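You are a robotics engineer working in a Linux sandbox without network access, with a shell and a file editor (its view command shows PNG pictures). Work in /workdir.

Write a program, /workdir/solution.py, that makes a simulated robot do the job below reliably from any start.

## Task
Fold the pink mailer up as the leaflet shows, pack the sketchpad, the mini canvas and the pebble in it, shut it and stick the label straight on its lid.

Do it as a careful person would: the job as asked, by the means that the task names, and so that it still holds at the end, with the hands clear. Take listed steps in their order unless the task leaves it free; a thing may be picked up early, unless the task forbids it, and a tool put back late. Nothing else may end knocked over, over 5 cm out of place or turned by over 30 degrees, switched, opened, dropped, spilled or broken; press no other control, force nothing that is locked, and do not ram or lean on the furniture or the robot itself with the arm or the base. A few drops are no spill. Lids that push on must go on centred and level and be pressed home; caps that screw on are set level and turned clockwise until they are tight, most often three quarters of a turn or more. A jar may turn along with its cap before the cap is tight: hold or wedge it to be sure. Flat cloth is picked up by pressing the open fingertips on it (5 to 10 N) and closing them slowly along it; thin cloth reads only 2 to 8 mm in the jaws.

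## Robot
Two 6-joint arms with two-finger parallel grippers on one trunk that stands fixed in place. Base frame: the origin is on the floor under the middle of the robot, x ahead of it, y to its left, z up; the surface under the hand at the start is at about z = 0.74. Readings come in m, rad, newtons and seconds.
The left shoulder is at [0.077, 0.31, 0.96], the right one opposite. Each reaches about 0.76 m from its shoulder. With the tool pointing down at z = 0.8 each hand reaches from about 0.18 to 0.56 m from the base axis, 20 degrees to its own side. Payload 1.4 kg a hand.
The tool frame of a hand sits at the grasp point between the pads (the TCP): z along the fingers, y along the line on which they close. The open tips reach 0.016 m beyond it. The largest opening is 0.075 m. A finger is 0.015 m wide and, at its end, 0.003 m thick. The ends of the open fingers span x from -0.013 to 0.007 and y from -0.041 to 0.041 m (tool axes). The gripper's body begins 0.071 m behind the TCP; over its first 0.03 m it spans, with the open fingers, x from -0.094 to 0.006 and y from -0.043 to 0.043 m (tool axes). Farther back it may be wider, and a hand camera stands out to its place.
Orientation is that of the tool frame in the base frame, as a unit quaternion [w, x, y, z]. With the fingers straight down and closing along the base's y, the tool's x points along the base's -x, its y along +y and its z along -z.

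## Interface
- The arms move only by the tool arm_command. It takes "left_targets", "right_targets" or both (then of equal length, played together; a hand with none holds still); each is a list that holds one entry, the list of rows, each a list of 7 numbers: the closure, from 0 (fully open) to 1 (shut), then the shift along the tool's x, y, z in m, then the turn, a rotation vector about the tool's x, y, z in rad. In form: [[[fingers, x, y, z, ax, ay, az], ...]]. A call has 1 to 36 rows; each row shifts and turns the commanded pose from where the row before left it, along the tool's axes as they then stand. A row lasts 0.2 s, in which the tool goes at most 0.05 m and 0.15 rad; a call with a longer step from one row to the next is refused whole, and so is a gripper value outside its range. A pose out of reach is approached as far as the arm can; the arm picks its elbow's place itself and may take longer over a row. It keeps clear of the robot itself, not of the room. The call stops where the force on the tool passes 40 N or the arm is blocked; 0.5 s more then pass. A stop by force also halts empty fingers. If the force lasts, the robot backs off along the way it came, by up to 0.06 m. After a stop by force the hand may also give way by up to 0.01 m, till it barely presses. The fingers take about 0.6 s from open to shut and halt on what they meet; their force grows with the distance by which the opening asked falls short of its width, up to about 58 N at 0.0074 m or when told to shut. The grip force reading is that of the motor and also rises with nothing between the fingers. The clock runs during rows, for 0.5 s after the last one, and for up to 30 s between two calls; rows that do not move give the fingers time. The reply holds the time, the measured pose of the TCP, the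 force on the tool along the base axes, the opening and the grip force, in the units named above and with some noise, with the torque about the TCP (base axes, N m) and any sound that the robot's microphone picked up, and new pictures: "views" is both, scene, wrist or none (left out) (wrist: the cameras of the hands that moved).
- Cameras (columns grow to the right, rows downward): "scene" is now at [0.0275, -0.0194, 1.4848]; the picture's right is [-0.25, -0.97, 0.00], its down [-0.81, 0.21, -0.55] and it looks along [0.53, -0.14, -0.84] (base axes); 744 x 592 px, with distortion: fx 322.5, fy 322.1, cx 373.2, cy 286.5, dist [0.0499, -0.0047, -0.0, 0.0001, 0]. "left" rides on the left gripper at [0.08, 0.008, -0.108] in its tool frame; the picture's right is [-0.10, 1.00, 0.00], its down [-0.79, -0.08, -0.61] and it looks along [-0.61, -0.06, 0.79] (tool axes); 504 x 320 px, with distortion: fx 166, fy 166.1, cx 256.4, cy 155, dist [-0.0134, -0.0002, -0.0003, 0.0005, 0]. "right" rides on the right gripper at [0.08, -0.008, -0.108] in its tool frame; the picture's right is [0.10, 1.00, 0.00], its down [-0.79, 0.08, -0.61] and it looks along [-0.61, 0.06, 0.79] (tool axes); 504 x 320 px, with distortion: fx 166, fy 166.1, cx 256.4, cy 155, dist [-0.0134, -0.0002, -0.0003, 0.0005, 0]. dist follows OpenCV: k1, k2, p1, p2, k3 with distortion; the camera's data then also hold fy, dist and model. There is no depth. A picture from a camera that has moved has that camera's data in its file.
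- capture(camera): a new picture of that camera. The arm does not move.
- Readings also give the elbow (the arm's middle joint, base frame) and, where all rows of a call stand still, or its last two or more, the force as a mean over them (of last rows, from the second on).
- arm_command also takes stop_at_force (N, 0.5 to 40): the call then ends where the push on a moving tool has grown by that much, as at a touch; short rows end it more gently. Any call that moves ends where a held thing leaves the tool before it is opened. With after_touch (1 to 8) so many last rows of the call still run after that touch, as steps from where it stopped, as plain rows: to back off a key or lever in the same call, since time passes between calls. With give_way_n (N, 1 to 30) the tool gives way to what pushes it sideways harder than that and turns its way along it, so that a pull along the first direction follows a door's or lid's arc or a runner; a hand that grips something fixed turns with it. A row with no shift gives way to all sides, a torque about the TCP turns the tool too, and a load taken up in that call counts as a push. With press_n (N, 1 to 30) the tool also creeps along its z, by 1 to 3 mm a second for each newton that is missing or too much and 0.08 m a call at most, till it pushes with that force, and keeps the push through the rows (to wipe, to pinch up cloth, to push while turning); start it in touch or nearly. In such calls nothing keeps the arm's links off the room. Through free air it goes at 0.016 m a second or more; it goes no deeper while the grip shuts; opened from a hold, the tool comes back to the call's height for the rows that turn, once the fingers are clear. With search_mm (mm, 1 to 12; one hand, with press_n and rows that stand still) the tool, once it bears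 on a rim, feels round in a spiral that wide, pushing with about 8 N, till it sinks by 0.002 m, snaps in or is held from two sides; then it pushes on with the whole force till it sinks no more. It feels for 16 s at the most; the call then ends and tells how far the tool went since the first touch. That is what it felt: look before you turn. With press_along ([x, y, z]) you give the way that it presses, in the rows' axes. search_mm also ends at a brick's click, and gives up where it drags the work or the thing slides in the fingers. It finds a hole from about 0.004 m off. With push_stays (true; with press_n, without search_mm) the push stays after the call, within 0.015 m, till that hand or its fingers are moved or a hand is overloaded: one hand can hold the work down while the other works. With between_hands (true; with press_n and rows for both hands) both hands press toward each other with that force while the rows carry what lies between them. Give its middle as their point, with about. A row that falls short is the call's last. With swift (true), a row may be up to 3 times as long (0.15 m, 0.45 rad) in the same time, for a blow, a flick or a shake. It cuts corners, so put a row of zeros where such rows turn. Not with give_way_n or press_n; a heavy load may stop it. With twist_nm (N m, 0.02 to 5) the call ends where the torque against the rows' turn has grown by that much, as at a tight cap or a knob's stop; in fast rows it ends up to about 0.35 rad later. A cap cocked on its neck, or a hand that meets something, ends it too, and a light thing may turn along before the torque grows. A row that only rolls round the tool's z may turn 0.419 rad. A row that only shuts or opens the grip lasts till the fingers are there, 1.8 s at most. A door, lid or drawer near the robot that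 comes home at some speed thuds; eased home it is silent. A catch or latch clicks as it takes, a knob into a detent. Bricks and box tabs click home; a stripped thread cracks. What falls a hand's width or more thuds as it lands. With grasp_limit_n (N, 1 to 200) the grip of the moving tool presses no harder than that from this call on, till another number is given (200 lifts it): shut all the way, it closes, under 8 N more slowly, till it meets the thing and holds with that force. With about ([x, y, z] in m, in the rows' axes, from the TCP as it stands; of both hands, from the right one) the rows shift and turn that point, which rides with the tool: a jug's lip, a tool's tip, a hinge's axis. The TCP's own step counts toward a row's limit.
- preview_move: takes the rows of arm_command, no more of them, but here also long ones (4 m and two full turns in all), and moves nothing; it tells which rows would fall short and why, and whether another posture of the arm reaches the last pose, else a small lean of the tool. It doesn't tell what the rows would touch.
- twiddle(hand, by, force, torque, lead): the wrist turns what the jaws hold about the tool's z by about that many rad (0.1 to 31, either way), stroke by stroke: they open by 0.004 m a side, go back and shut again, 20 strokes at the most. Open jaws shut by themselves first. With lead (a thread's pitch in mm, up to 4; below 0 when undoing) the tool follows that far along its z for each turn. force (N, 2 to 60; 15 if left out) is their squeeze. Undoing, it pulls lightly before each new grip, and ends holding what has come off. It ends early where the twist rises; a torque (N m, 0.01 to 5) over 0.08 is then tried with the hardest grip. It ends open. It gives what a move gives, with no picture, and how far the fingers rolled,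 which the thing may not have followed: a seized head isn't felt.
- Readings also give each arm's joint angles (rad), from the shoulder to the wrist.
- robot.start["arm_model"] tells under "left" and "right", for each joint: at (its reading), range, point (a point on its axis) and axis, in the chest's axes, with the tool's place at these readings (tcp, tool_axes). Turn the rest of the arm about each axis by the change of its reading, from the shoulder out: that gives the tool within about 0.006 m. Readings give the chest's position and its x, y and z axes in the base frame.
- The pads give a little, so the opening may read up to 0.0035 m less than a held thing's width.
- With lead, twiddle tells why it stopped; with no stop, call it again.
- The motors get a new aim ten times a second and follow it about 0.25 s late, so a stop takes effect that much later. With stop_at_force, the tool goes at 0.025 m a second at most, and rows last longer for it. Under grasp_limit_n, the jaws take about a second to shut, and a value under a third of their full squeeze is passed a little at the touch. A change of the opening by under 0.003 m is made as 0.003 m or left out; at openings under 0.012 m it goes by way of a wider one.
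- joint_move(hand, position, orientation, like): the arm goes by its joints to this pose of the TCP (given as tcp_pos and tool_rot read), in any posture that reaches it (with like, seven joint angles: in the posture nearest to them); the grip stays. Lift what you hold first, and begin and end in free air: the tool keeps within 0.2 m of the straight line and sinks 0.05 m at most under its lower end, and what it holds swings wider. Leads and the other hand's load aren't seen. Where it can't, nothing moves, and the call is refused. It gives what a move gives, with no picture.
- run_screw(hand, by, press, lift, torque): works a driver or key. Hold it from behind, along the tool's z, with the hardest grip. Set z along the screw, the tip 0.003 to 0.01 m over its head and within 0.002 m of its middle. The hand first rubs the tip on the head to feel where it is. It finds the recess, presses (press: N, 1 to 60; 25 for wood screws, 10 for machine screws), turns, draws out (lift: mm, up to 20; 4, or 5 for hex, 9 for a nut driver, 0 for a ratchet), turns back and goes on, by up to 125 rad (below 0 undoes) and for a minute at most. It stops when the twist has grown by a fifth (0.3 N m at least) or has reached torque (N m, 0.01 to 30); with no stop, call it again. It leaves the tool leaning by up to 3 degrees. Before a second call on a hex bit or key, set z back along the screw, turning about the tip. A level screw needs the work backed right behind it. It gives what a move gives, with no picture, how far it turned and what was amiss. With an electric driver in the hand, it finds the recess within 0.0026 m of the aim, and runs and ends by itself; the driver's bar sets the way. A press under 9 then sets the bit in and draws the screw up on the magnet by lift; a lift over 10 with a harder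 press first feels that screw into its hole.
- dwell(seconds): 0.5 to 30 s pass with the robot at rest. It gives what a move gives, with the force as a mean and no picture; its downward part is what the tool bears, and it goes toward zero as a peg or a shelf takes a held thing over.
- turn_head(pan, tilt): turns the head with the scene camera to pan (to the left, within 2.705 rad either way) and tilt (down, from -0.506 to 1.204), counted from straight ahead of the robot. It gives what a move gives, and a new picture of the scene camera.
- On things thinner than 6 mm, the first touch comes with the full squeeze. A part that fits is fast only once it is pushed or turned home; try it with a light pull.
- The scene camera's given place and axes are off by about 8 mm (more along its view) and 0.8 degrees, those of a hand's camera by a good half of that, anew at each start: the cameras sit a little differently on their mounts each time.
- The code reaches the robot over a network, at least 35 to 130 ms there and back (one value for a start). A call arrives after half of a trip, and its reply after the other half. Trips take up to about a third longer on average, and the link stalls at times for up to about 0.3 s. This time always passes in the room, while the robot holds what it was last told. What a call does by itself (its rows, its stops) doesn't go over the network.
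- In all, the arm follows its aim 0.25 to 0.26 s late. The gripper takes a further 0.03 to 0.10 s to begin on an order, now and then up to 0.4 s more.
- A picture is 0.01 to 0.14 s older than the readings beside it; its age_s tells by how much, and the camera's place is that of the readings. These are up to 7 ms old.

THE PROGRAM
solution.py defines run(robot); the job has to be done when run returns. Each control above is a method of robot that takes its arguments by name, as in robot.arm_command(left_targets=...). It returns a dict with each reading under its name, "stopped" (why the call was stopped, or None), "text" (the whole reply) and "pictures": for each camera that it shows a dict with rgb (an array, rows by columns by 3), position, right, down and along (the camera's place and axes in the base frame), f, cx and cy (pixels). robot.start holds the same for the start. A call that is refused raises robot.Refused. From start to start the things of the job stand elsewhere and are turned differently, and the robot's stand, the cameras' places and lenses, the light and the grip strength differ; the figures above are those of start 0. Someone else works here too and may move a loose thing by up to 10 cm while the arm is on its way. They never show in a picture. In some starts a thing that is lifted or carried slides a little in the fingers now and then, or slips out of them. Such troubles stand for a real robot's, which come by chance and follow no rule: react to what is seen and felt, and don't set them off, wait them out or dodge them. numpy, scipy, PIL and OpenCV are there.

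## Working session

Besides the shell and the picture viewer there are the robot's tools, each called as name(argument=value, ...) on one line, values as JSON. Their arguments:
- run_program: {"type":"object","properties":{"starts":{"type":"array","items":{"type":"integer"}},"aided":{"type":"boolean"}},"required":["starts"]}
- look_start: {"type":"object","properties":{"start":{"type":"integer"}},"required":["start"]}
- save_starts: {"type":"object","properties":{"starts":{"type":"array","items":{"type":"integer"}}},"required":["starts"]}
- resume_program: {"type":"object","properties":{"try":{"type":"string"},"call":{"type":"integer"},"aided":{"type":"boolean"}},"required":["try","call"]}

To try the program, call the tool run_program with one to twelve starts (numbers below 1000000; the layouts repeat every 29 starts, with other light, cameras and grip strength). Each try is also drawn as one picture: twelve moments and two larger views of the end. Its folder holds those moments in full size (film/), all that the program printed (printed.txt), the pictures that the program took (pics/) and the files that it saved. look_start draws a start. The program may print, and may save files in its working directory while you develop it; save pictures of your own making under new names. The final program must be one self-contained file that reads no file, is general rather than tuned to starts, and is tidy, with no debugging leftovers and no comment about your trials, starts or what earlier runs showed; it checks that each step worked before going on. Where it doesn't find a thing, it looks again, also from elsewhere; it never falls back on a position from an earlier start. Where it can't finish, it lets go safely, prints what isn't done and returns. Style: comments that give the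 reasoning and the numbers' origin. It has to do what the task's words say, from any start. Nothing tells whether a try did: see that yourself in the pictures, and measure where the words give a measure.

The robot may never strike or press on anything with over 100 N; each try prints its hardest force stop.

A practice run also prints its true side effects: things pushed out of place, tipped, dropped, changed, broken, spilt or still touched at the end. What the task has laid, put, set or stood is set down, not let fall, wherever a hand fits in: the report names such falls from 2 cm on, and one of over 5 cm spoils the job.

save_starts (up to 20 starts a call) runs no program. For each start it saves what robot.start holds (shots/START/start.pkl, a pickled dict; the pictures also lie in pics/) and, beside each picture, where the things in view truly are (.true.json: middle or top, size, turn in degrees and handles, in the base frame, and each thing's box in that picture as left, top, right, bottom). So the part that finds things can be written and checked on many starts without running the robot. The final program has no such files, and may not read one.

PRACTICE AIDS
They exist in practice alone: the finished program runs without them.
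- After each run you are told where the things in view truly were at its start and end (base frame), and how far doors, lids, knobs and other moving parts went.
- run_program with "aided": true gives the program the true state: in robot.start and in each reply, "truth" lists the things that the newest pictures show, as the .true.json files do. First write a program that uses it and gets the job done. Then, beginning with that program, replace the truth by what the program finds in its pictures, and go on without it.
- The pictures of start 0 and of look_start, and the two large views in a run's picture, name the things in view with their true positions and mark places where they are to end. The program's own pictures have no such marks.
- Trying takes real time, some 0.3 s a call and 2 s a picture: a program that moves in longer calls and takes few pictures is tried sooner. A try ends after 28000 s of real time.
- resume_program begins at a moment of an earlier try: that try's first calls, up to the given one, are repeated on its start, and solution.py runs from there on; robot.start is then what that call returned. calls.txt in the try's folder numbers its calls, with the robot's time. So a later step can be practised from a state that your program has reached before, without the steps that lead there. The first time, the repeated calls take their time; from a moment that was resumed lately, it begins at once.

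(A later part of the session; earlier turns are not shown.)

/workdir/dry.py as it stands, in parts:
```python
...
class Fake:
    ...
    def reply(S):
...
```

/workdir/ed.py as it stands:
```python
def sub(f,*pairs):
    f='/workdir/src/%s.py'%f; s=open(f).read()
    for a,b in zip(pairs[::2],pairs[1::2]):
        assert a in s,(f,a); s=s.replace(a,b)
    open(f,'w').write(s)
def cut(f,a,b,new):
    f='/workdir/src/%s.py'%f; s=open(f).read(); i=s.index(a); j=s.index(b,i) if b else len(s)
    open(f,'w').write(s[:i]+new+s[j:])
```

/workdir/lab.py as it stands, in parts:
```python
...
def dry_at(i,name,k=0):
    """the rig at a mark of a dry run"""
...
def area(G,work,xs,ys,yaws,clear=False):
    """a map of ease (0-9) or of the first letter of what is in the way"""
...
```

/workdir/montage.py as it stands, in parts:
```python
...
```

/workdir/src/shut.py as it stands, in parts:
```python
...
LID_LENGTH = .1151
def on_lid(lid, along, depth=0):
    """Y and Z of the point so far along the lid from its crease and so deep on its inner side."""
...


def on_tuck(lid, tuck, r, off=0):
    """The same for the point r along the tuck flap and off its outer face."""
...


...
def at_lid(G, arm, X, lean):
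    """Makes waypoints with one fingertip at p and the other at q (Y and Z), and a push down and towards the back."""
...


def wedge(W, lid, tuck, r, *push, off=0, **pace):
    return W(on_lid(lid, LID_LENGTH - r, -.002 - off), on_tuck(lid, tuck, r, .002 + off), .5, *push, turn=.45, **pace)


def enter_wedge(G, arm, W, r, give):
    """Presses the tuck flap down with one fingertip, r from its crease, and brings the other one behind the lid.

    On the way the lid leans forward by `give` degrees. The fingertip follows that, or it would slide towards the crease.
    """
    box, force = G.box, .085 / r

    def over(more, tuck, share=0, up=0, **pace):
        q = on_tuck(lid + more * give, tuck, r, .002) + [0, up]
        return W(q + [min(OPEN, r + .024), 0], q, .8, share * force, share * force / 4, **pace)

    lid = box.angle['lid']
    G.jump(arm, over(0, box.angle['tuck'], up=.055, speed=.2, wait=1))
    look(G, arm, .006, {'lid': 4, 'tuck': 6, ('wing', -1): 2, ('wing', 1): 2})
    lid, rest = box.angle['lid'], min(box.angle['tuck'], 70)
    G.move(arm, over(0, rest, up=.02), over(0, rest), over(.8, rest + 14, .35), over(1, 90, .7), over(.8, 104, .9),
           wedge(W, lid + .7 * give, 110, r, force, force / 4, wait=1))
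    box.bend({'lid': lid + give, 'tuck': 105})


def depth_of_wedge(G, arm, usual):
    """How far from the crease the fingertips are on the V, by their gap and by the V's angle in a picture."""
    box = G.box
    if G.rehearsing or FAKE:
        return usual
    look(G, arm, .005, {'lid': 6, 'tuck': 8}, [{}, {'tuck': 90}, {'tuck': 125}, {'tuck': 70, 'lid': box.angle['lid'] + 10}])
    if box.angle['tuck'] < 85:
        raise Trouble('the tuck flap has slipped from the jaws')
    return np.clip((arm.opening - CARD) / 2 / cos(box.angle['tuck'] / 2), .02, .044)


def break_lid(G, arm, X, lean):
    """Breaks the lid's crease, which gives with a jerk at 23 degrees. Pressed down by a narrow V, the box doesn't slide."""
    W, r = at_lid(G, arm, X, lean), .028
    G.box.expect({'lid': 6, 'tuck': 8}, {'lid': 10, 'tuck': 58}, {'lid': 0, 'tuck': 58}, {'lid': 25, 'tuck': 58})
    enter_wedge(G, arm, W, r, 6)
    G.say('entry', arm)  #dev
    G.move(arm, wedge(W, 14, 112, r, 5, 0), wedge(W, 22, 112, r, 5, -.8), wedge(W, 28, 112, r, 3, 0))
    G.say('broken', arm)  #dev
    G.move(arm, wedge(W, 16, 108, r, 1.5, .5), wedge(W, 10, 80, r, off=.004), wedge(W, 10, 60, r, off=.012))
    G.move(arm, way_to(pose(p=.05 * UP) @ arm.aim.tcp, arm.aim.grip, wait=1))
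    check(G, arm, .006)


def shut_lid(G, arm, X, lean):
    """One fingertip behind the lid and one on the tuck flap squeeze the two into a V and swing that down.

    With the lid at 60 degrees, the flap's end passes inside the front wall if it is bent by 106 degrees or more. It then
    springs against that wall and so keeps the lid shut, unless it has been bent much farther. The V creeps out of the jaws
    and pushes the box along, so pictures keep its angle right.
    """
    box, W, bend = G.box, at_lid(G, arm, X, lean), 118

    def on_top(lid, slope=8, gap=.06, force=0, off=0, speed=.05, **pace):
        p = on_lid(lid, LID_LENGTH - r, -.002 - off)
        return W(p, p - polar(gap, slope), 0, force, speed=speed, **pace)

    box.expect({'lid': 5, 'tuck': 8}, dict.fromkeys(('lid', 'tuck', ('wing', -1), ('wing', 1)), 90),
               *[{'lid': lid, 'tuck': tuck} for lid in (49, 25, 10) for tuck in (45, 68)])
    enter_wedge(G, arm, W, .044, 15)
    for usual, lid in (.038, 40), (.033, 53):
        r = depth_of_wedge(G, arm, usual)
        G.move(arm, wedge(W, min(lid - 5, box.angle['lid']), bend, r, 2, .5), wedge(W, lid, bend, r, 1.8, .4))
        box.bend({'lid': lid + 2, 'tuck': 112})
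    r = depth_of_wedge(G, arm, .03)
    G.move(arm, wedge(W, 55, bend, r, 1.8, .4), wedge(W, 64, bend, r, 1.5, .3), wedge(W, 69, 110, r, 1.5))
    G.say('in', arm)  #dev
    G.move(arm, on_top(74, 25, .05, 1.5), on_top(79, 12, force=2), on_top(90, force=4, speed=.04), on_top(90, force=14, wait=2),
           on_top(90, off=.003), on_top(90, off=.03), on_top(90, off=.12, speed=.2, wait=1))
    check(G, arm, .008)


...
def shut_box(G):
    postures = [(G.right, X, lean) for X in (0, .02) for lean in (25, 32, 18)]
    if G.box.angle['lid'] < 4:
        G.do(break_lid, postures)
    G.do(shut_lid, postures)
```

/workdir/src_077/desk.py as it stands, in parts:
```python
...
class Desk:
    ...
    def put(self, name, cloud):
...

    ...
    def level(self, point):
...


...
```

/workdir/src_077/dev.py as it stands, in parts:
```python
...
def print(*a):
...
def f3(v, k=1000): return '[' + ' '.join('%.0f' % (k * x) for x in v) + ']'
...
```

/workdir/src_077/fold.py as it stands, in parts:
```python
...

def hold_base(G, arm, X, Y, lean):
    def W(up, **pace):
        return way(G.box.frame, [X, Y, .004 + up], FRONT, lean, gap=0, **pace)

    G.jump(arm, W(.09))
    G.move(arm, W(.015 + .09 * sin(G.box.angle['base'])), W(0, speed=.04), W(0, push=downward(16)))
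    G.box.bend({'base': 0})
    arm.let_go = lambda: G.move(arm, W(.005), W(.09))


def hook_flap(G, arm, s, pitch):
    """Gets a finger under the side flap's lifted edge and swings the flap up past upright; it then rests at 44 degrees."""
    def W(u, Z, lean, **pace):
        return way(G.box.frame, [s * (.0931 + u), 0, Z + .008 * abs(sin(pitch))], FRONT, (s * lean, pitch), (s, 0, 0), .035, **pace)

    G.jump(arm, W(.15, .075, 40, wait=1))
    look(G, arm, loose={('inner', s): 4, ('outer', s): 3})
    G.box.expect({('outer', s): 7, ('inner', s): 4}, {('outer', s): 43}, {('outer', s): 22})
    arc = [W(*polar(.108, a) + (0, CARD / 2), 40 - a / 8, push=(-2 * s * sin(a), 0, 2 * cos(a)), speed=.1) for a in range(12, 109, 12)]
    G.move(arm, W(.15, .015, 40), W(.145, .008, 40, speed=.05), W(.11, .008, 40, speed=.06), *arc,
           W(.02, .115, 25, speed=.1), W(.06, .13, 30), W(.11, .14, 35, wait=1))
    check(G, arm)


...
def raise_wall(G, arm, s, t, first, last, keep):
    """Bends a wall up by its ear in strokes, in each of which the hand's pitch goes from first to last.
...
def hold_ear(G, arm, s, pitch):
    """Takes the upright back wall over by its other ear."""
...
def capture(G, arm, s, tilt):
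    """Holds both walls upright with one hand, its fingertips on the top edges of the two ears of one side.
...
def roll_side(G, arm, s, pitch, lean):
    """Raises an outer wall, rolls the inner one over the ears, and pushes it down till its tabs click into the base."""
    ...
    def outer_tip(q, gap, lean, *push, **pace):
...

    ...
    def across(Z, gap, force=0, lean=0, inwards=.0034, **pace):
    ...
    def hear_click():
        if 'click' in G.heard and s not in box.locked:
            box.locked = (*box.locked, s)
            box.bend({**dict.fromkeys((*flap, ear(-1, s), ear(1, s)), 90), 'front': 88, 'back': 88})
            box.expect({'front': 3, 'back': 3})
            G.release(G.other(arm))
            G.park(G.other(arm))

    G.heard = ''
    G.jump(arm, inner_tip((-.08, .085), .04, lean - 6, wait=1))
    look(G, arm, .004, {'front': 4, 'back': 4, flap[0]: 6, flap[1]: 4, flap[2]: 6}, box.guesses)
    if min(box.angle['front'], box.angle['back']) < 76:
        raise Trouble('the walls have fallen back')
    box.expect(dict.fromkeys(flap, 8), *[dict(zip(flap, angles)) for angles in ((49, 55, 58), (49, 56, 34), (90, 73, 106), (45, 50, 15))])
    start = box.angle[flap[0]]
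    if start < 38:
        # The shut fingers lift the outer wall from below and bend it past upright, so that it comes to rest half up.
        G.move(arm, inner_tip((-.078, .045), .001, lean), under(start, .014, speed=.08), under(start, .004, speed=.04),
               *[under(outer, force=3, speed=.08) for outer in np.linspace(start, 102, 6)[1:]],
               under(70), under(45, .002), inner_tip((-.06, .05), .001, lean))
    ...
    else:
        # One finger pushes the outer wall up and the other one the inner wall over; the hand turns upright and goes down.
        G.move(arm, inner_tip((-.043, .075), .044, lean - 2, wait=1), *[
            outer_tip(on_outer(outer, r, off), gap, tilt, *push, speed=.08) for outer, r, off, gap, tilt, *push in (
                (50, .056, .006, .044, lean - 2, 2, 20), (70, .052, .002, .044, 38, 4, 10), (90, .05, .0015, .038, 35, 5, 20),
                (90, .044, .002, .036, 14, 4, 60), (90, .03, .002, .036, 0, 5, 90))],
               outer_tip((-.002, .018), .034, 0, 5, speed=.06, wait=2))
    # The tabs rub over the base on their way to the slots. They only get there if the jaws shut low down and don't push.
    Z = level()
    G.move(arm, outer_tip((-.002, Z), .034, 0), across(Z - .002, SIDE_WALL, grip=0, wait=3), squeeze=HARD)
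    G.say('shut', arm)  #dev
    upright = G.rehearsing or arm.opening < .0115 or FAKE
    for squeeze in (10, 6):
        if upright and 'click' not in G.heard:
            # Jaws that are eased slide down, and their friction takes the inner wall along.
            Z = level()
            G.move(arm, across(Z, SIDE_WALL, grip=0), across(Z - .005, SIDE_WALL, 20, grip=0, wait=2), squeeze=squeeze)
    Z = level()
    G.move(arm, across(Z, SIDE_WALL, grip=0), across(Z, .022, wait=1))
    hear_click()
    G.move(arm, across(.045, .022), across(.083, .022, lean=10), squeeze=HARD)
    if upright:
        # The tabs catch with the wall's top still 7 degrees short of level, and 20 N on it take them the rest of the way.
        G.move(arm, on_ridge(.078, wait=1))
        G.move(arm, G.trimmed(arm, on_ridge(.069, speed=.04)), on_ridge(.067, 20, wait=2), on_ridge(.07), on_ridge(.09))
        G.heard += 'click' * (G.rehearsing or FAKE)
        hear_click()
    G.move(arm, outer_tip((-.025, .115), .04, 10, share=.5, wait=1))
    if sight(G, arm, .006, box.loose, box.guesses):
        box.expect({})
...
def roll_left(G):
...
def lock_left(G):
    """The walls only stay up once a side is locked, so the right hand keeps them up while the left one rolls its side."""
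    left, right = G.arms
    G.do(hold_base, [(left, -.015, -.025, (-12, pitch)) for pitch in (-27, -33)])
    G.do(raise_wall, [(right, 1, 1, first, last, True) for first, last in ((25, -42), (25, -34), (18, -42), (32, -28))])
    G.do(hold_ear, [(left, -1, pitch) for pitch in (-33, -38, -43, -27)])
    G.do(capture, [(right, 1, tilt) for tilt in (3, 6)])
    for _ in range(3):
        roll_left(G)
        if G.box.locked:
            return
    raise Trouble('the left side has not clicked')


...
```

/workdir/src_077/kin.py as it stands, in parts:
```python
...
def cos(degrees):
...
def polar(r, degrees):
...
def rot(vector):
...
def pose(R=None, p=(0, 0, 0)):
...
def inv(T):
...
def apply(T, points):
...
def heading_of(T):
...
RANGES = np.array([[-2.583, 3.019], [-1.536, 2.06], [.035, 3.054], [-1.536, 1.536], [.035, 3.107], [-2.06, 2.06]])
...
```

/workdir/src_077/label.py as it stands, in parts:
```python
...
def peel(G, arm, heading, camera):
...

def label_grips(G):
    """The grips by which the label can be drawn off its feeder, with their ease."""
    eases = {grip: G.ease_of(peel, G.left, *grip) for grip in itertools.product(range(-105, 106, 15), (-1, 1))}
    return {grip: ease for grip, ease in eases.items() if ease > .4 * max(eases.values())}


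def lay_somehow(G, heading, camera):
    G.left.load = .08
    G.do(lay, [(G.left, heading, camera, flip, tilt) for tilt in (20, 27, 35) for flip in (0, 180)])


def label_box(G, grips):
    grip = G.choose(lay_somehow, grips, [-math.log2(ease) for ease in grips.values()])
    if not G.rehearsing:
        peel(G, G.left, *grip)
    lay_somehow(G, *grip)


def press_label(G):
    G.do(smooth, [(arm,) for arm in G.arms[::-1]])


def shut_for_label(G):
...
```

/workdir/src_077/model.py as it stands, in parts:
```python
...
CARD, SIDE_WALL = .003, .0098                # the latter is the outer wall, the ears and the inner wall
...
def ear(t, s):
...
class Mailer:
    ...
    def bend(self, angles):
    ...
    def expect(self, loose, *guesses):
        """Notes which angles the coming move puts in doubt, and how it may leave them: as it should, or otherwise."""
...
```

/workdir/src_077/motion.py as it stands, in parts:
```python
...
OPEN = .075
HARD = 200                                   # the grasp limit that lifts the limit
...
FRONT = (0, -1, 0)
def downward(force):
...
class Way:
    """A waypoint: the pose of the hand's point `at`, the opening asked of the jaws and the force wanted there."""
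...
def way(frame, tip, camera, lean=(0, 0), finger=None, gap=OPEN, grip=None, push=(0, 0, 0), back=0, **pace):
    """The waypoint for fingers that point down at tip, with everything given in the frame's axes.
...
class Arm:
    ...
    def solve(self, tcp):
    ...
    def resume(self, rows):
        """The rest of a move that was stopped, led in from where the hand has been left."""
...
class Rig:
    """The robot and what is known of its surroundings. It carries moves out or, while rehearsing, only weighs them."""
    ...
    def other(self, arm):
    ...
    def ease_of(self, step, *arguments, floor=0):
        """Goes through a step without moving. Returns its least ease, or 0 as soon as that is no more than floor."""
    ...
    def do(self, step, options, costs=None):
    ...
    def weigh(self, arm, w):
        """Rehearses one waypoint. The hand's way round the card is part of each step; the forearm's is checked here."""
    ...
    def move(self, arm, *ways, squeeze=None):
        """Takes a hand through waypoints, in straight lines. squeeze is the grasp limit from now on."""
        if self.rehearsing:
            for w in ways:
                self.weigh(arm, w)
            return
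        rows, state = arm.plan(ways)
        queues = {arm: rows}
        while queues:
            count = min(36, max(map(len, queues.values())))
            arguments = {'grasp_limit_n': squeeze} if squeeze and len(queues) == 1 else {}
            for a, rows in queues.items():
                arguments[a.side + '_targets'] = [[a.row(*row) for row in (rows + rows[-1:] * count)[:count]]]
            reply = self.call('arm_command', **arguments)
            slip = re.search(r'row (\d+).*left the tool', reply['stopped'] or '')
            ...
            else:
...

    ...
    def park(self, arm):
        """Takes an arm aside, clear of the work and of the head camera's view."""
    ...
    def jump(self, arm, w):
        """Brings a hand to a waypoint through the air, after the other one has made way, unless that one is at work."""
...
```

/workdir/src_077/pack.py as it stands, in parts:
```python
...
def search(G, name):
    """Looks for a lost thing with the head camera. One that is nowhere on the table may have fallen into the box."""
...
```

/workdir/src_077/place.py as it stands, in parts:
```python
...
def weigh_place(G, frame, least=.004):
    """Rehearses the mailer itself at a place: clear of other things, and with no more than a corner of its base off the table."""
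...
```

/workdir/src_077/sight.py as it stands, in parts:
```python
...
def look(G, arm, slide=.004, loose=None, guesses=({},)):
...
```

View /workdir/m1.png

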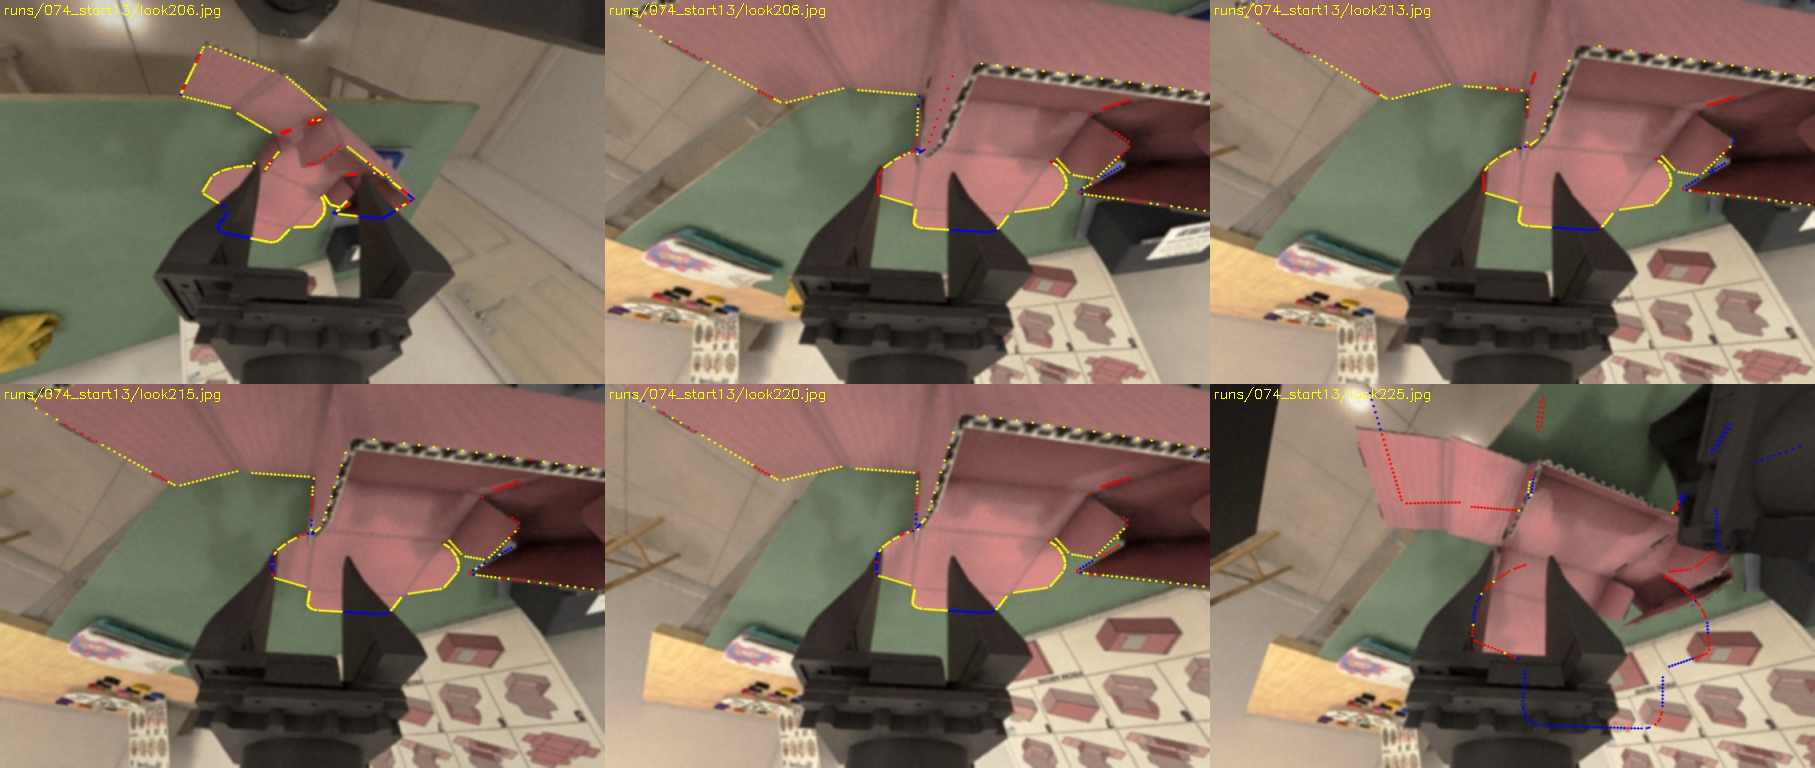

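```bash
cd /workdir && cat > e.py <<'EOF'
from ed import *
cut('fold','def hold_base(','def hook_flap(','''def hold_base(G, arm, X, Y, lean):
    """Presses the base on the table, after bringing it down if the blank has rocked back onto its lid."""
    def W(up, base=0, **pace):
        return way(G.box.frame @ pose(rot([-math.radians(base), 0, 0]), [0, .059, 0]), [X, Y - .059, .004 + up], FRONT, lean, gap=0, **pace)

    base = G.box.angle['base']
    G.jump(arm, W(.09, base))
    G.move(arm, *[W(.012, a, speed=.1, turn=.4) for a in np.linspace(base, 0, 1 + round(abs(base) / 12))], W(0, speed=.04),
           W(0, push=downward(16)))
    G.box.bend({'base': 0})
    arm.let_go = lambda: G.move(arm, W(.005), W(.09))


''')
sub('fold','''    look(G, arm, .004, {'front': 4, 'back': 4, flap[0]: 6, flap[1]: 4, flap[2]: 6}, box.guesses)
''','''    # The wrist of a hand that holds the walls up may bend the lid back a little.
    look(G, arm, .004, {'front': 4, 'back': 4, 'lid': 5, flap[0]: 6, flap[1]: 4, flap[2]: 6},
         [{**guess, 'lid': lid} for guess in box.guesses for lid in ((0,) if box.locked else (0, -14))])
''',
'''            box.bend({**dict.fromkeys((*flap, ear(-1, s), ear(1, s)), 90), 'front': 88, 'back': 88})
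            box.expect({'front': 3, 'back': 3})
''','''            box.bend({**dict.fromkeys((*flap, ear(-1, s), ear(1, s)), 90), 'front': 88, 'back': 88, 'lid': 0})
            box.expect({'front': 3, 'back': 3, 'lid': 3})
''',
'''    Z = level()
    G.move(arm, outer_tip((-.002, Z), .034, 0), across(Z - .002, SIDE_WALL, grip=0, wait=3), squeeze=HARD)
    G.say('shut', arm)  #dev
    upright = G.rehearsing or arm.opening < .0115 or FAKE
''','''    Z = level()
    G.move(arm, outer_tip((-.002, Z), .034, 0))
    if Z < .045:
        G.move(arm, across(Z - .002, SIDE_WALL, grip=0, wait=3), squeeze=HARD)
    G.say('shut', arm)  #dev
    upright = G.rehearsing or .005 < arm.opening < .0115 or FAKE
''',
'''    G.move(arm, across(Z, SIDE_WALL, grip=0), across(Z, .022, wait=1))
    hear_click()
    G.move(arm, across(.045, .022), across(.083, .022, lean=10), squeeze=HARD)
''','''    G.move(arm, across(Z, SIDE_WALL, grip=arm.grip), across(Z, .022, wait=1))
    hear_click()
    G.move(arm, across(max(Z, .045), .022), across(.083, .022, lean=10), squeeze=HARD)
''',
'''    for _ in range(3):
        roll_left(G)
        if G.box.locked:
            return
''','''    for wider in (.003, -.003, .003, 0):
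        roll_left(G)
        if G.box.locked:
            return
        # Walls that lean in by 2 degrees may catch the inner wall on their top edges.
        G.move(right, Way(right.aim.tip, right.aim.at, right.aim.grip + wider, right.aim.push))
''')
sub('motion','''        queues = {arm: rows}
        while queues:
''','''        queues, upsets = {arm: rows}, 0
        while queues:
''',
'''            slip = re.search(r'row (\\d+).*left the tool', reply['stopped'] or '')
            if slip and not arm.load:
                # Card that slides from between the pads ends a call as a lost grip does, and both hands stop pushing.
                queues = {a: a.resume(queues.get(a, [])[int(slip[1]):] or [(a.grip, a.told)]) for a in self.arms}
''','''            upset = re.search(rf'row (\\d+)(.*left the tool| .{self.other(arm).side} hand.: the force)', reply['stopped'] or '')
            if upset and not arm.load and upsets < 4:
                # Card that slides from between the pads ends a call as a lost grip does, and so does a jolt to the hand that
                # holds the box. Both hands then stop pushing.
                queues = {a: a.resume(queues.get(a, [])[int(upset[1]):] or [(a.grip, a.told)]) for a in self.arms}
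                upsets += 1
''')
EOF
python3 e.py && ./mk.py && cat dryall.sh && ./dryall.sh 2>&1 | cut -c1-220
```

```text
built 2655
#!/bin/bash
# dryall.sh [starts]: dry runs, one line each
cd /workdir; S=${@:-$(seq 0 19)}
echo $S | tr ' ' '\n' | xargs -P2 -I{} sh -c 'OMP_NUM_THREADS=1 OPENBLAS_NUM_THREADS=1 timeout 500 python3 dry.py {}'
for i in $S; do echo "$i: $(grep '^==' dry/$i/log.txt | tail -1 | cut -d'|' -f2 | cut -d'[' -f1) drags $(grep -c '^> drag\|^> carry' dry/$i/log.txt) routes $(grep -c ^ROUTE dry/$i/log.txt) minease $(grep -o 'ease [0-9.]* .*' dry/$i/log.txt | sort | head -1 | cut -c6-) | $(grep -v '^ \.\|^>\|^==\|^ROUTE' dry/$i/log.txt | tail -2 | tr '\n' ';' | cut -c1-130)"; done
Still running in the background as job /tmp/bash_jobs.1000/cda52aa0bd7e (pid 18151).
```

```bash
cat /tmp/bash_jobs.1000/cda52aa0bd7e/stdout | tail -21
```

```text
0:  call 276 t 745 real 35  drags 6 routes 1 minease 0.24 a joint ends  | done;
1:  call 278 t 753 real 35  drags 7 routes 1 minease 0.24 a joint ends  | done;
2:  call 276 t 746 real 53  drags 6 routes 2 minease 0.24 other things  | done;
3:  call 287 t 773 real 67  drags 7 routes 2 minease 0.20 other things  | done;
4:  call 229 t 650 real 86  drags 7 routes 0 minease 0.00 other things SLACK | locking the left side: no room to roll side: other things;not done: stuck at locking the left side;
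5:  call 276 t 754 real 35  drags 6 routes 1 minease 0.24 a joint ends  | done;
6:  call 276 t 757 real 56  drags 4 routes 2 minease 0.21 other things  | done;
7:  call 262 t 718 real 28  drags 4 routes 2 minease 0.47 the other arm  | done;
8:  call 274 t 748 real 28  drags 6 routes 2 minease 0.47 the other arm  | done;
9:  call 281 t 756 real 41  drags 7 routes 1 minease 0.24 a joint ends  | done;
10:  call 277 t 755 real 51  drags 6 routes 1 minease 0.24 other things  | done;
11:  call 276 t 748 real 27  drags 6 routes 1 minease 0.24 a joint ends  | done;
12:  call 276 t 753 real 34  drags 6 routes 1 minease 0.24 a joint ends  | done;
13:  call 269 t 730 real 51  drags 6 routes 1 minease 0.34 the trunk  | done;
14:  call 284 t 762 real 32  drags 7 routes 1 minease 0.24 a joint ends  | done;
15:  call 253 t 690 real 151  drags 7 routes 2 minease 0.00 a joint ends SLACK | shutting the lid: no room to break lid: a joint ends;not done: stuck at shutting the lid;
16:  call 258 t 702 real 195  drags 7 routes 1 minease 0.00 a joint ends SLACK | shutting the lid: no room to break lid: a joint ends;not done: stuck at shutting the lid;
17:  call 270 t 733 real 51  drags 6 routes 2 minease 0.30 out of reach  | done;
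18:  call 275 t 751 real 32  drags 6 routes 1 minease 0.24 a joint ends  | done;
19:  call 282 t 769 real 49  drags 7 routes 1 minease 0.15 out of reach  | done;
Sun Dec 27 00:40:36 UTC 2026
```

```bash
cd /workdir && for i in 4 15 16; do echo "--- $i"; grep -v '^ \.' dry/$i/log.txt | tail -12 | cut -c1-150 | uniq | head -9; done; python3 - <<'EOF'
from lab import *
import lab
lab.FAKE=True
for i in (15,16):
    G=dry_at(i,'shutting'); print(i,G.desk.things['label'][:3,3],heading_of(G.desk.things['label']),{k:round(v,2) for k,v in label_grips(G).items()})
G=dry_at(5,'shutting')
area(G,shut_box,(.33,.37,.41,.45),np.arange(-.26,.06,.04),range(-170,-50,12),True)
EOF
```

```text
--- 4
> overview R 0.365 -0.257 -20 
== locking the left side | call 208 t 583 real 73 [415 -137 -130]
> bring_there (0.415 -0.137 -130) ease 0.00 other things SLACK
> hold_base L -0.015 -0.025 (-12 -27) 
> raise_wall R 1 1 18 -42 1 
> hold_ear L -1 -33 ease 0.79 other things 
> capture R 1 3 ease 0.85 the other arm 
locking the left side: no room to roll side: other things
== looking round | call 224 t 633 real 85 [415 -137 -130]
--- 15
== shutting the lid | call 249 t 677 real 120 [388 -107 -91]
> bring_there (0.388 -0.107 -90.6) ease 0.00 a joint ends SLACK
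shutting the lid: no room to break lid: a joint ends
== looking round | call 249 t 677 real 135 [388 -107 -91]
> overview R 0.338 -0.227 -20 
== shutting the lid | call 251 t 684 real 135 [388 -107 -91]
> bring_there (0.388 -0.107 -90.6) ease 0.00 a joint ends SLACK
shutting the lid: no room to break lid: a joint ends
== looking round | call 251 t 684 real 151 [388 -107 -91]
--- 16
== shutting the lid | call 254 t 691 real 127 [382 -160 -104]
> bring_there (0.382 -0.16 -104) ease 0.00 a joint ends SLACK
shutting the lid: no room to break lid: a joint ends
== looking round | call 254 t 691 real 164 [382 -160 -104]
> overview R 0.332 -0.28 -20 
== shutting the lid | call 256 t 696 real 164 [382 -160 -104]
> bring_there (0.382 -0.16 -104) ease 0.00 a joint ends SLACK
shutting the lid: no room to break lid: a joint ends
== looking round | call 256 t 696 real 195 [382 -160 -104]
15 [0.45 0.15 0.82] -18.0 {}
16 [0.34 0.11 0.82] 109.0 {(90, -1): np.float64(0.34)}
yaw x=0.33   x=0.37   x=0.41   x=0.45   y -0.26 0.020000000000000018
-170 9998642j 9999996r 99999997 99999990
-158 99998531 99999993 99999999 99999999
-146 j6999743 j6999998 j2999999 jj999999
-134 jj099863 jjj89999 jjjj9999 jjjjj787
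-122 jjjj2974 jjjjj198 jjjjjjj2 jrrrjrrr
-110 jjjjjjjj jjjjjjjj jjjjjrrr jjjrrrrr
 -98 jjjjjjjj jjjjjjjr jjjjjrrr rrrrrrrr
 -86 jjjjjjrj jjjjjjrr jjjjrrrr rrrrrrrr
 -74 jjjjjjjr jjjjjrrr jjjrrrrr rrrrrrrr
 -62 jjjjjjrr jjjjjrrr jrrrrrrr rrrrrrrr
```

```bash
cd /workdir && python3 - <<'EOF'
from lab import *
import lab
lab.FAKE=True
print(RANGES.T)
G=dry_at(5,'shutting'); G.box.place=np.array([.39,-.11,-103.])
for arm in G.arms:
  for lean in (25,10,-10):
    W=at_lid(G,arm,0,lean)
    for lid,t in ((8,110),(30,118),(64,118)):
        w=wedge(W,lid,t,.033); print(arm.side,lean,lid,arm.solve(w.tcp))
G=dry_at(15,'shutting')
for g in itertools.product(range(-105,106,30),(-1,1)):
    G.ease_of(peel,G.left,*g); print(g,G.why,end='; ')
EOF
```

```text
[[-2.58 -1.54  0.04 -1.54  0.04 -2.06]
 [ 3.02  2.06  3.05  1.54  3.11  2.06]]
left 25 8 [ 0.73  1.29  0.24  1.8   0.97 -1.02]
left 25 30 [ 0.83  0.98  0.73  1.18  1.21 -0.92]
left 25 64 [ 1.02  0.52  1.91  0.01  1.63 -0.93]
left 10 8 [ 0.79  1.3   0.24  1.91  1.17 -1.02]
left 10 30 [ 0.91  1.24  0.24  1.57  1.42 -0.88]
left 10 64 [ 1.1   0.65  1.64  0.32  1.88 -0.83]
left -10 8 [ 0.88  1.35  0.24  2.04  1.44 -0.99]
left -10 30 [ 0.99  1.29  0.24  1.74  1.68 -0.8 ]
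left -10 64 [ 1.17  0.96  1.11  0.87  2.14 -0.64]
right 25 8 [ 0.29  0.82  1.02  1.48  0.96 -1.01]
right 25 30 [ 0.44  0.31  1.82  0.74  1.22 -0.85]
right 25 64 [ 0.76  0.09  2.51 -0.15  1.75 -0.78]
right 10 8 [ 0.38  1.09  0.52  1.83  1.16 -0.99]
right 10 30 [ 0.54  0.47  1.58  0.99  1.43 -0.8 ]
right 10 64 [ 0.85  0.24  2.27  0.18  1.97 -0.64]
right -10 8 [ 0.49  1.29  0.24  2.09  1.41 -0.94]
right -10 30 [ 0.64  0.75  1.2   1.35  1.67 -0.69]
right -10 64 [ 0.91  0.53  1.87  0.66  2.16 -0.41]
(-105, -1) a joint ends; (-105, 1) a joint ends; (-75, -1) a joint ends; (-75, 1) the trunk; (-45, -1) a joint ends; (-45, 1) the mailer; (-15, -1) a joint ends; (-15, 1) out of reach; (15, -1) out of reach; (15, 1) out of reach; (45, -1) out of reach; (45, 1) out of reach; (75, -1) out of reach; (75, 1) out of reach; (105, -1) out of reach; (105, 1) out of reach; 
```

View /workdir/shots/15/pics/000_scene.png

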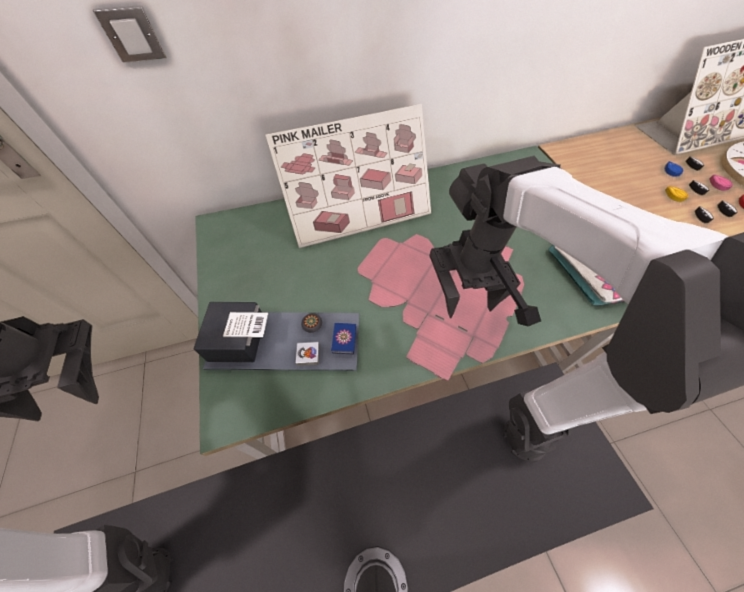

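```bash
cd /workdir && cat > e.py <<'EOF'
from ed import *
cut('label','def label_grips(','def press_label(','''def label_grips(G):
    """The grips by which the label could be drawn off its feeder if the mailer were out of the way, with their ease."""
    def peel_freely(G, *grip):
        G.box.place = np.array([1, 0, 0])
        for arm in G.arms:
            G.park(arm)
        peel(G, *grip)

    eases = {grip: G.ease_of(peel_freely, *grip) for grip in itertools.product(G.arms, range(-105, 106, 15), (-1, 1))}
    return {grip: ease for grip, ease in eases.items() if ease > .3 * max(eases.values())}


def peel_and_lay(G, arm, heading, camera):
    peel(G, arm, heading, camera)
    G.do(lay, [(arm, heading, camera, flip, tilt) for tilt in (20, 27, 35) for flip in (0, 180)])


def label_box(G, grips):
    G.do(peel_and_lay, grips, [abs(grip[1]) / 200 - math.log2(ease) for grip, ease in grips.items()])


''')
sub('shut','''def wedge(W, lid, tuck, r, *push, off=0, **pace):
    return W(on_lid(lid, LID_LENGTH - r, -.002 - off), on_tuck(lid, tuck, r, .002 + off), .5, *push, turn=.45, **pace)
''','''def wedge(W, lid, tuck, r, *push, off=0, **pace):
    """The fingertips on the lid and on the tuck flap; r tells how far each is from the crease between the two."""
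    return W(on_lid(lid, LID_LENGTH - r[0], -.002 - off), on_tuck(lid, tuck, r[1], .002 + off), .5, *push, turn=.45, **pace)
''',
'''one fingertip, r from its crease, and brings''','''one fingertip and brings''',
'''    box, force = G.box, .085 / r
''','''    box, force = G.box, .085 / r[1]
''',
'''on_tuck(lid + more * give, tuck, r, .002) + [0, up]
        return W(q + [min(OPEN, r + .024), 0]''','''on_tuck(lid + more * give, tuck, r[1], .002) + [0, up]
        return W(q + [min(OPEN, r[1] + .024), 0]''',
'''        return usual
''','''        return usual, usual
''',
'''    return np.clip((arm.opening - CARD) / 2 / cos(box.angle['tuck'] / 2), .02, .044)
''','''    return np.full(2, np.clip((arm.opening - CARD) / 2 / cos(box.angle['tuck'] / 2), .02, .044))
''',
'''at_lid(G, arm, X, lean), .028
''','''at_lid(G, arm, X, lean), (.019, .028)
''',
'''on_lid(lid, LID_LENGTH - r, -.002 - off)
        return W(p, p - polar(gap, slope)''','''on_lid(lid, LID_LENGTH - r[0], -.002 - off)
        return W(p, p - polar(gap, slope)''',
'''enter_wedge(G, arm, W, .044, 15)''','''enter_wedge(G, arm, W, (.044, .044), 15)''',
'''    postures = [(G.right, X, lean) for X in (0, .02) for lean in (25, 32, 18)]
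''','''    postures = [(arm, arm.s * X, lean) for arm in G.arms[::-1] for X in (0, .025) for lean in (25, 33, 15)]
''')
EOF
python3 e.py && ./mk.py && python3 - <<'EOF'
from lab import *
import lab
lab.FAKE=True
G=dry_at(5,'shutting')
area(G,shut_box,(.33,.37,.41,.45),np.arange(-.26,.06,.04),range(-146,-30,12),True)
for i in (15,16):
    G=dry_at(i,'shutting'); print(i,{(k[0].side[0],*k[1:]):round(float(v),2) for k,v in label_grips(G).items()})
G=dry_at(4,'locking the left'); print(G.desk.outline, G.desk.things['label'][:3,3])
area(G,lock_left,(.34,.36,.38,.4,.42,.44),np.arange(-.36,-.05,.03),range(-166,-90,9))
EOF
```

```text
built 2659
yaw x=0.33   x=0.37   x=0.41   x=0.45   y -0.26 0.020000000000000018
-146 09999996 09999999 r9999999 r4999999
-134 rr799987 rr399996 rrr89999 rrrr7999
-122 rrrr9998 rrrr0998 rrrrrr59 rrrrrrrr
-110 rrrrrr17 rrrrrrrr rrrrrrrr rrrrrrrr
 -98 rrrrrrrj rrrrrrrr rrrrrrrr rrrrrrrr
 -86 rrrrrrjj rrrrrrrj rrrrrrrr rrrrrrrr
 -74 rrrrrjjj rrrrrrrj rrrrrrrr rrrrrrrr
 -62 rr011679 rrr48898 rrrrrrrj rrrrrrrr
 -50 rrrr2589 rrr03499 rrr59999 rrrr3799
 -38 rrrrr369 rrrr1389 rrr69999 rrrr9999
15 {('r', -15, 1): 0.77, ('r', 0, -1): 0.63, ('r', 0, 1): 0.79, ('r', 15, -1): 0.56, ('r', 15, 1): 0.77, ('r', 30, 1): 0.46}
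16 {('l', 90, -1): 0.34, ('r', -105, 1): 0.22, ('r', -90, 1): 0.3}
[[ 0.32 -0.9 ]
 [ 0.32  0.31]
 [ 1.    0.31]
 [ 1.   -0.9 ]] [0.49 0.11 0.82]
yaw x=0.34      x=0.36      x=0.38      x=0.40      x=0.42      x=0.44      y -0.36 -0.05999999999999972
-166 eeeeeeeeeec eeeeeeeeecc eeeeeeeeeec rrrrrrrrrcc rrrrrrroocc rrrrrrroooc
-157 eeeeeeeeece eeeeeeeeecc eeeeeeeeecc rrrrrrrrrco rrrrrrrrroc rrrrrrrrocc
-148 eeeeeeeecec eeeeeeeeecc eeeeeeeeccc eeeeeeeeecc rrrrrrrrrcc rrrrrrrrrcc
-139 eeeeeeeeecc eeeeeeeeecc eeeeeeeecec rrrrrrroocc rrrrrrrrrcc rrrrrrrrrrc
-130 eeeeeeeeecc eeeeeeeeccc eeeeeeeeecc rrrroooococ rrrrrooocco rrrrrrooccc
-121 eeeeeeeeecc eeeeeeeeccc eeeeeeeeecc rrrrooooccc rrrrooooocc rrrrrrjoccc
-112 eeeeeeeeecc eeeeeeeeccc rrrmmmooocc rrrrmmoococ rrrrrrrccrc rrrrrrrcccc
-103 eeeeeeeeecc eeeeeeeeccc rrrjmmmmccc rrrrrrrrcrc rrrrrrrrrcc rrrrrrrcccc
 -94 eeeeeeeeecc rrrrttttccc rrrrrtttccc rrrrrrrrccc rrrrrrrrccc rrrrrrrrccc
```

View /workdir/shots/4/pics/000_scene.png

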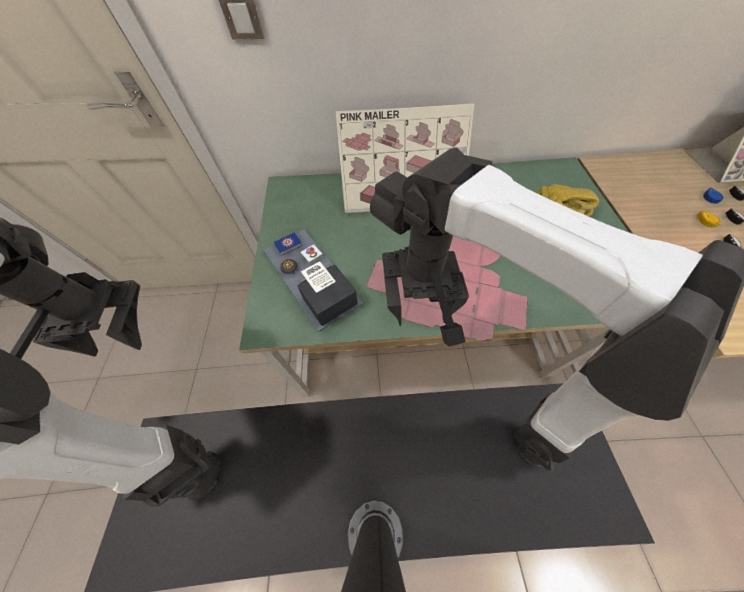

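```bash
cd /workdir && cat >> lab.py <<'EOF'
def blame(G,work,place,clear=False):
    """rehearses without giving up and lists the waypoints' worst eases by source line"""
    import traceback
    if clear: G.desk.clouds={}; G.desk.put('x',[(2,2,2)])
    for a in G.arms: a.let_go=a.hold=None
    out={}; need=Rig.need; weigh=Rig.weigh; cur=[None]
    def n(S,room,least,plenty,why):
        e=(room-least)/(plenty-least); fr=[f for f in traceback.extract_stack() if f.filename=='lab_src' and f.name not in('move','weigh','jump','travel','need','do','ease_of','choose')][-1]
        k=(fr.name,fr.lineno,why)
        if e<.5 and e<out.get(k,(9,))[0]: out[k]=(e,cur[0])
    def w(S,arm,x): cur[0]=arm.side[0]+f3(apply(inv(S.box.frame),x.tip[:3,3])); weigh(S,arm,x)
    Rig.need,Rig.weigh=n,w
    def at(G):
        for a in G.arms: G.park(a)
        G.box.place=np.array(place,float); weigh_place(G,G.box.frame); work(G)
    try: G.ease_of(at)
    finally: Rig.need,Rig.weigh=need,weigh
    print(place,'; '.join('%s %s %.2f %s'%(k[0],k[2],*v) for k,v in out.items()))
EOF
python3 - <<'EOF'
from lab import *
import lab
lab.FAKE=True
G=dry_at(5,'shutting')
for lean in (25,33,42):
    blame(G,lambda G:(break_lid(G,G.right,0,lean),shut_lid(G,G.right,0,lean)),(.37,-.11,-103),True)
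G=dry_at(4,'locking the left'); l,r=G.arms
def lock(pitch,lean,hp=-33):
    def f(G):
        hold_base(G,l,-.015,-.025,(-12,-27)); raise_wall(G,r,1,1,18,-42,True); hold_ear(G,l,-1,hp); capture(G,r,1,3); roll_side(G,l,-1,pitch,lean)
    return f
for p in ((.4,-.15,-125),(.4,-.21,-125),(.4,-.27,-125)):
    for o in ((-25,36),(-15,36),(-25,28)): blame(G,lock(*o),p)
EOF
```

```text
(0.37, -0.11, -103) break_lid a joint ends -5.60 r[-0 37 181]; break_lid out of reach -0.14 r[-0 37 181]; break_lid out of reach -0.14 r[-0 37 231]; break_lid a joint ends -6.34 r[-0 37 231]
(0.37, -0.11, -103) break_lid a joint ends -3.25 r[-0 37 181]; break_lid out of reach 0.49 r[-0 37 181]; break_lid out of reach -0.14 r[-0 37 231]; break_lid a joint ends -6.01 r[-0 37 231]
(0.37, -0.11, -103) break_lid a joint ends -1.50 r[-0 37 181]; break_lid a joint ends -3.18 r[-0 37 231]
(0.4, -0.15, -125) weigh_place the card meets things 0.02 None; weigh_place the table's edge 0.18 None; roll_side other things 0.10 l[-173 -15 85]; roll_side other things -0.88 l[-148 -15 6]; roll_side other things -0.02 l[-136 -15 75]; roll_side the other arm 0.47 l[-61 -15 16]
(0.4, -0.15, -125) weigh_place the card meets things 0.02 None; weigh_place the table's edge 0.18 None; roll_side out of reach 0.39 l[-173 -15 85]; roll_side other things 0.23 l[-173 -15 85]; roll_side other things -0.81 l[-148 -15 6]; roll_side other things 0.30 l[-136 -15 75]; roll_side the other arm 0.35 l[-59 -15 31]; roll_side the mailer 0.25 l[-59 -15 31]; roll_side the other arm 0.29 l[-61 -15 16]; roll_side the mailer 0.35 l[-61 -15 16]; roll_side the mailer 0.24 l[-90 -15 14]; roll_side the mailer 0.24 l[-90 -15 16]; roll_side the mailer 0.24 l[-90 -15 16]; roll_side out of reach 0.43 l[-98 -15 118]
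(0.4, -0.15, -125) weigh_place the card meets things 0.02 None; weigh_place the table's edge 0.18 None; roll_side other things 0.32 l[-173 -15 85]; roll_side other things -0.73 l[-161 -15 6]; roll_side other things 0.23 l[-136 -15 75]; roll_side the other arm 0.47 l[-61 -15 16]
(0.4, -0.21, -125) weigh_place the table's edge 0.18 None; hold_ear out of reach -0.14 l[-92 26 41]; capture the mailer 0.37 r[91 0 62]; roll_side other things -0.77 l[-148 -15 6]; roll_side the other arm 0.43 l[-61 -15 16]
(0.4, -0.21, -125) weigh_place the table's edge 0.18 None; hold_ear out of reach -0.14 l[-92 26 41]; capture the mailer 0.37 r[91 0 62]; roll_side out of reach -0.14 l[-173 -15 85]; roll_side out of reach -0.14 l[-171 -15 45]; roll_side other things -0.59 l[-156 -15 6]; roll_side out of reach -0.14 l[-136 -15 75]; roll_side out of reach -0.14 l[-61 -15 16]; roll_side out of reach -0.14 l[-90 -15 14]; roll_side out of reach -0.14 l[-90 -15 16]; roll_side out of reach -0.14 l[-90 -15 16]; roll_side out of reach -0.14 l[-90 -15 45]; roll_side out of reach -0.14 l[-86 -15 78]; roll_side out of reach -0.14 l[-86 -15 69]; roll_side out of reach -0.14 l[-98 -15 118]
(0.4, -0.21, -125) weigh_place the table's edge 0.18 None; hold_ear out of reach -0.14 l[-92 26 41]; capture the mailer 0.37 r[91 0 62]; roll_side other things -0.60 l[-161 -15 6]; roll_side the other arm 0.43 l[-61 -15 16]
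(0.4, -0.27, -125) weigh_place the table's edge 0.18 None; hold_base out of reach -0.14 l[-15 -25 94]; hold_base out of reach -0.14 l[-15 -25 16]; <lambda> out of reach -0.14 l[-15 -25 9]; hold_ear out of reach -0.01 l[-92 -15 96]; hold_ear out of reach -0.14 l[-92 12 67]; hold_ear out of reach -0.14 l[-90 21 36]; capture the mailer -0.12 r[91 -20 62]; <lambda> out of reach -0.14 l[-90 22 37]; roll_side out of reach 0.31 l[-173 -15 85]; roll_side out of reach 0.13 l[-87 -15 50]; roll_side out of reach -0.14 l[-60 -15 54]; roll_side out of reach -0.14 l[-61 -15 16]; roll_side out of reach -0.14 l[-90 -15 14]; roll_side out of reach -0.14 l[-90 -15 16]; roll_side out of reach -0.14 l[-90 -15 16]; roll_side out of reach -0.14 l[-90 -15 45]; roll_side out of reach -0.14 l[-86 -15 78]; roll_side out of reach -0.14 l[-86 -15 69]; withdraw the mailer 0.11 r[91 0 62]; roll_side out of reach -0.14 l[-98 -15 118]
(0.4, -0.27, -125) weigh_place the table's edge 0.18 None; hold_base out of reach -0.14 l[-15 -25 94]; hold_base out of reach -0.14 l[-15 -25 16]; <lambda> out of reach -0.14 l[-15 -25 9]; hold_ear out of reach -0.01 l[-92 -15 96]; hold_ear out of reach -0.14 l[-92 12 67]; hold_ear out of reach -0.14 l[-90 21 36]; capture the mailer -0.12 r[91 -20 62]; <lambda> out of reach -0.14 l[-90 22 37]; roll_side out of reach -0.14 l[-173 -15 85]; roll_side out of reach -0.14 l[-171 -15 45]; roll_side out of reach -0.14 l[-136 -15 75]; roll_side out of reach -0.14 l[-61 -15 16]; roll_side out of reach -0.14 l[-90 -15 14]; roll_side out of reach -0.14 l[-90 -15 16]; roll_side out of reach -0.14 l[-90 -15 16]; roll_side out of reach -0.14 l[-90 -15 45]; roll_side out of reach -0.14 l[-86 -15 78]; roll_side out of reach -0.14 l[-86 -15 69]; withdraw the mailer 0.11 r[91 0 62]; roll_side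 out of reach -0.14 l[-98 -15 118]
(0.4, -0.27, -125) weigh_place the table's edge 0.18 None; hold_base out of reach -0.14 l[-15 -25 94]; hold_base out of reach -0.14 l[-15 -25 16]; <lambda> out of reach -0.14 l[-15 -25 9]; hold_ear out of reach -0.01 l[-92 -15 96]; hold_ear out of reach -0.14 l[-92 12 67]; hold_ear out of reach -0.14 l[-90 21 36]; capture the mailer -0.12 r[91 -20 62]; <lambda> out of reach -0.14 l[-90 22 37]; roll_side out of reach 0.17 l[-173 -15 85]; roll_side out of reach 0.13 l[-87 -15 50]; roll_side out of reach -0.14 l[-60 -15 54]; roll_side out of reach -0.14 l[-61 -15 16]; roll_side out of reach -0.14 l[-90 -15 14]; roll_side out of reach -0.14 l[-90 -15 16]; roll_side out of reach -0.14 l[-90 -15 16]; roll_side out of reach -0.14 l[-90 -15 45]; roll_side out of reach -0.14 l[-86 -15 78]; roll_side out of reach -0.14 l[-86 -15 69]; withdraw the mailer 0.11 r[91 0 62]; roll_side out of reach -0.14 l[-98 -15 118]
```

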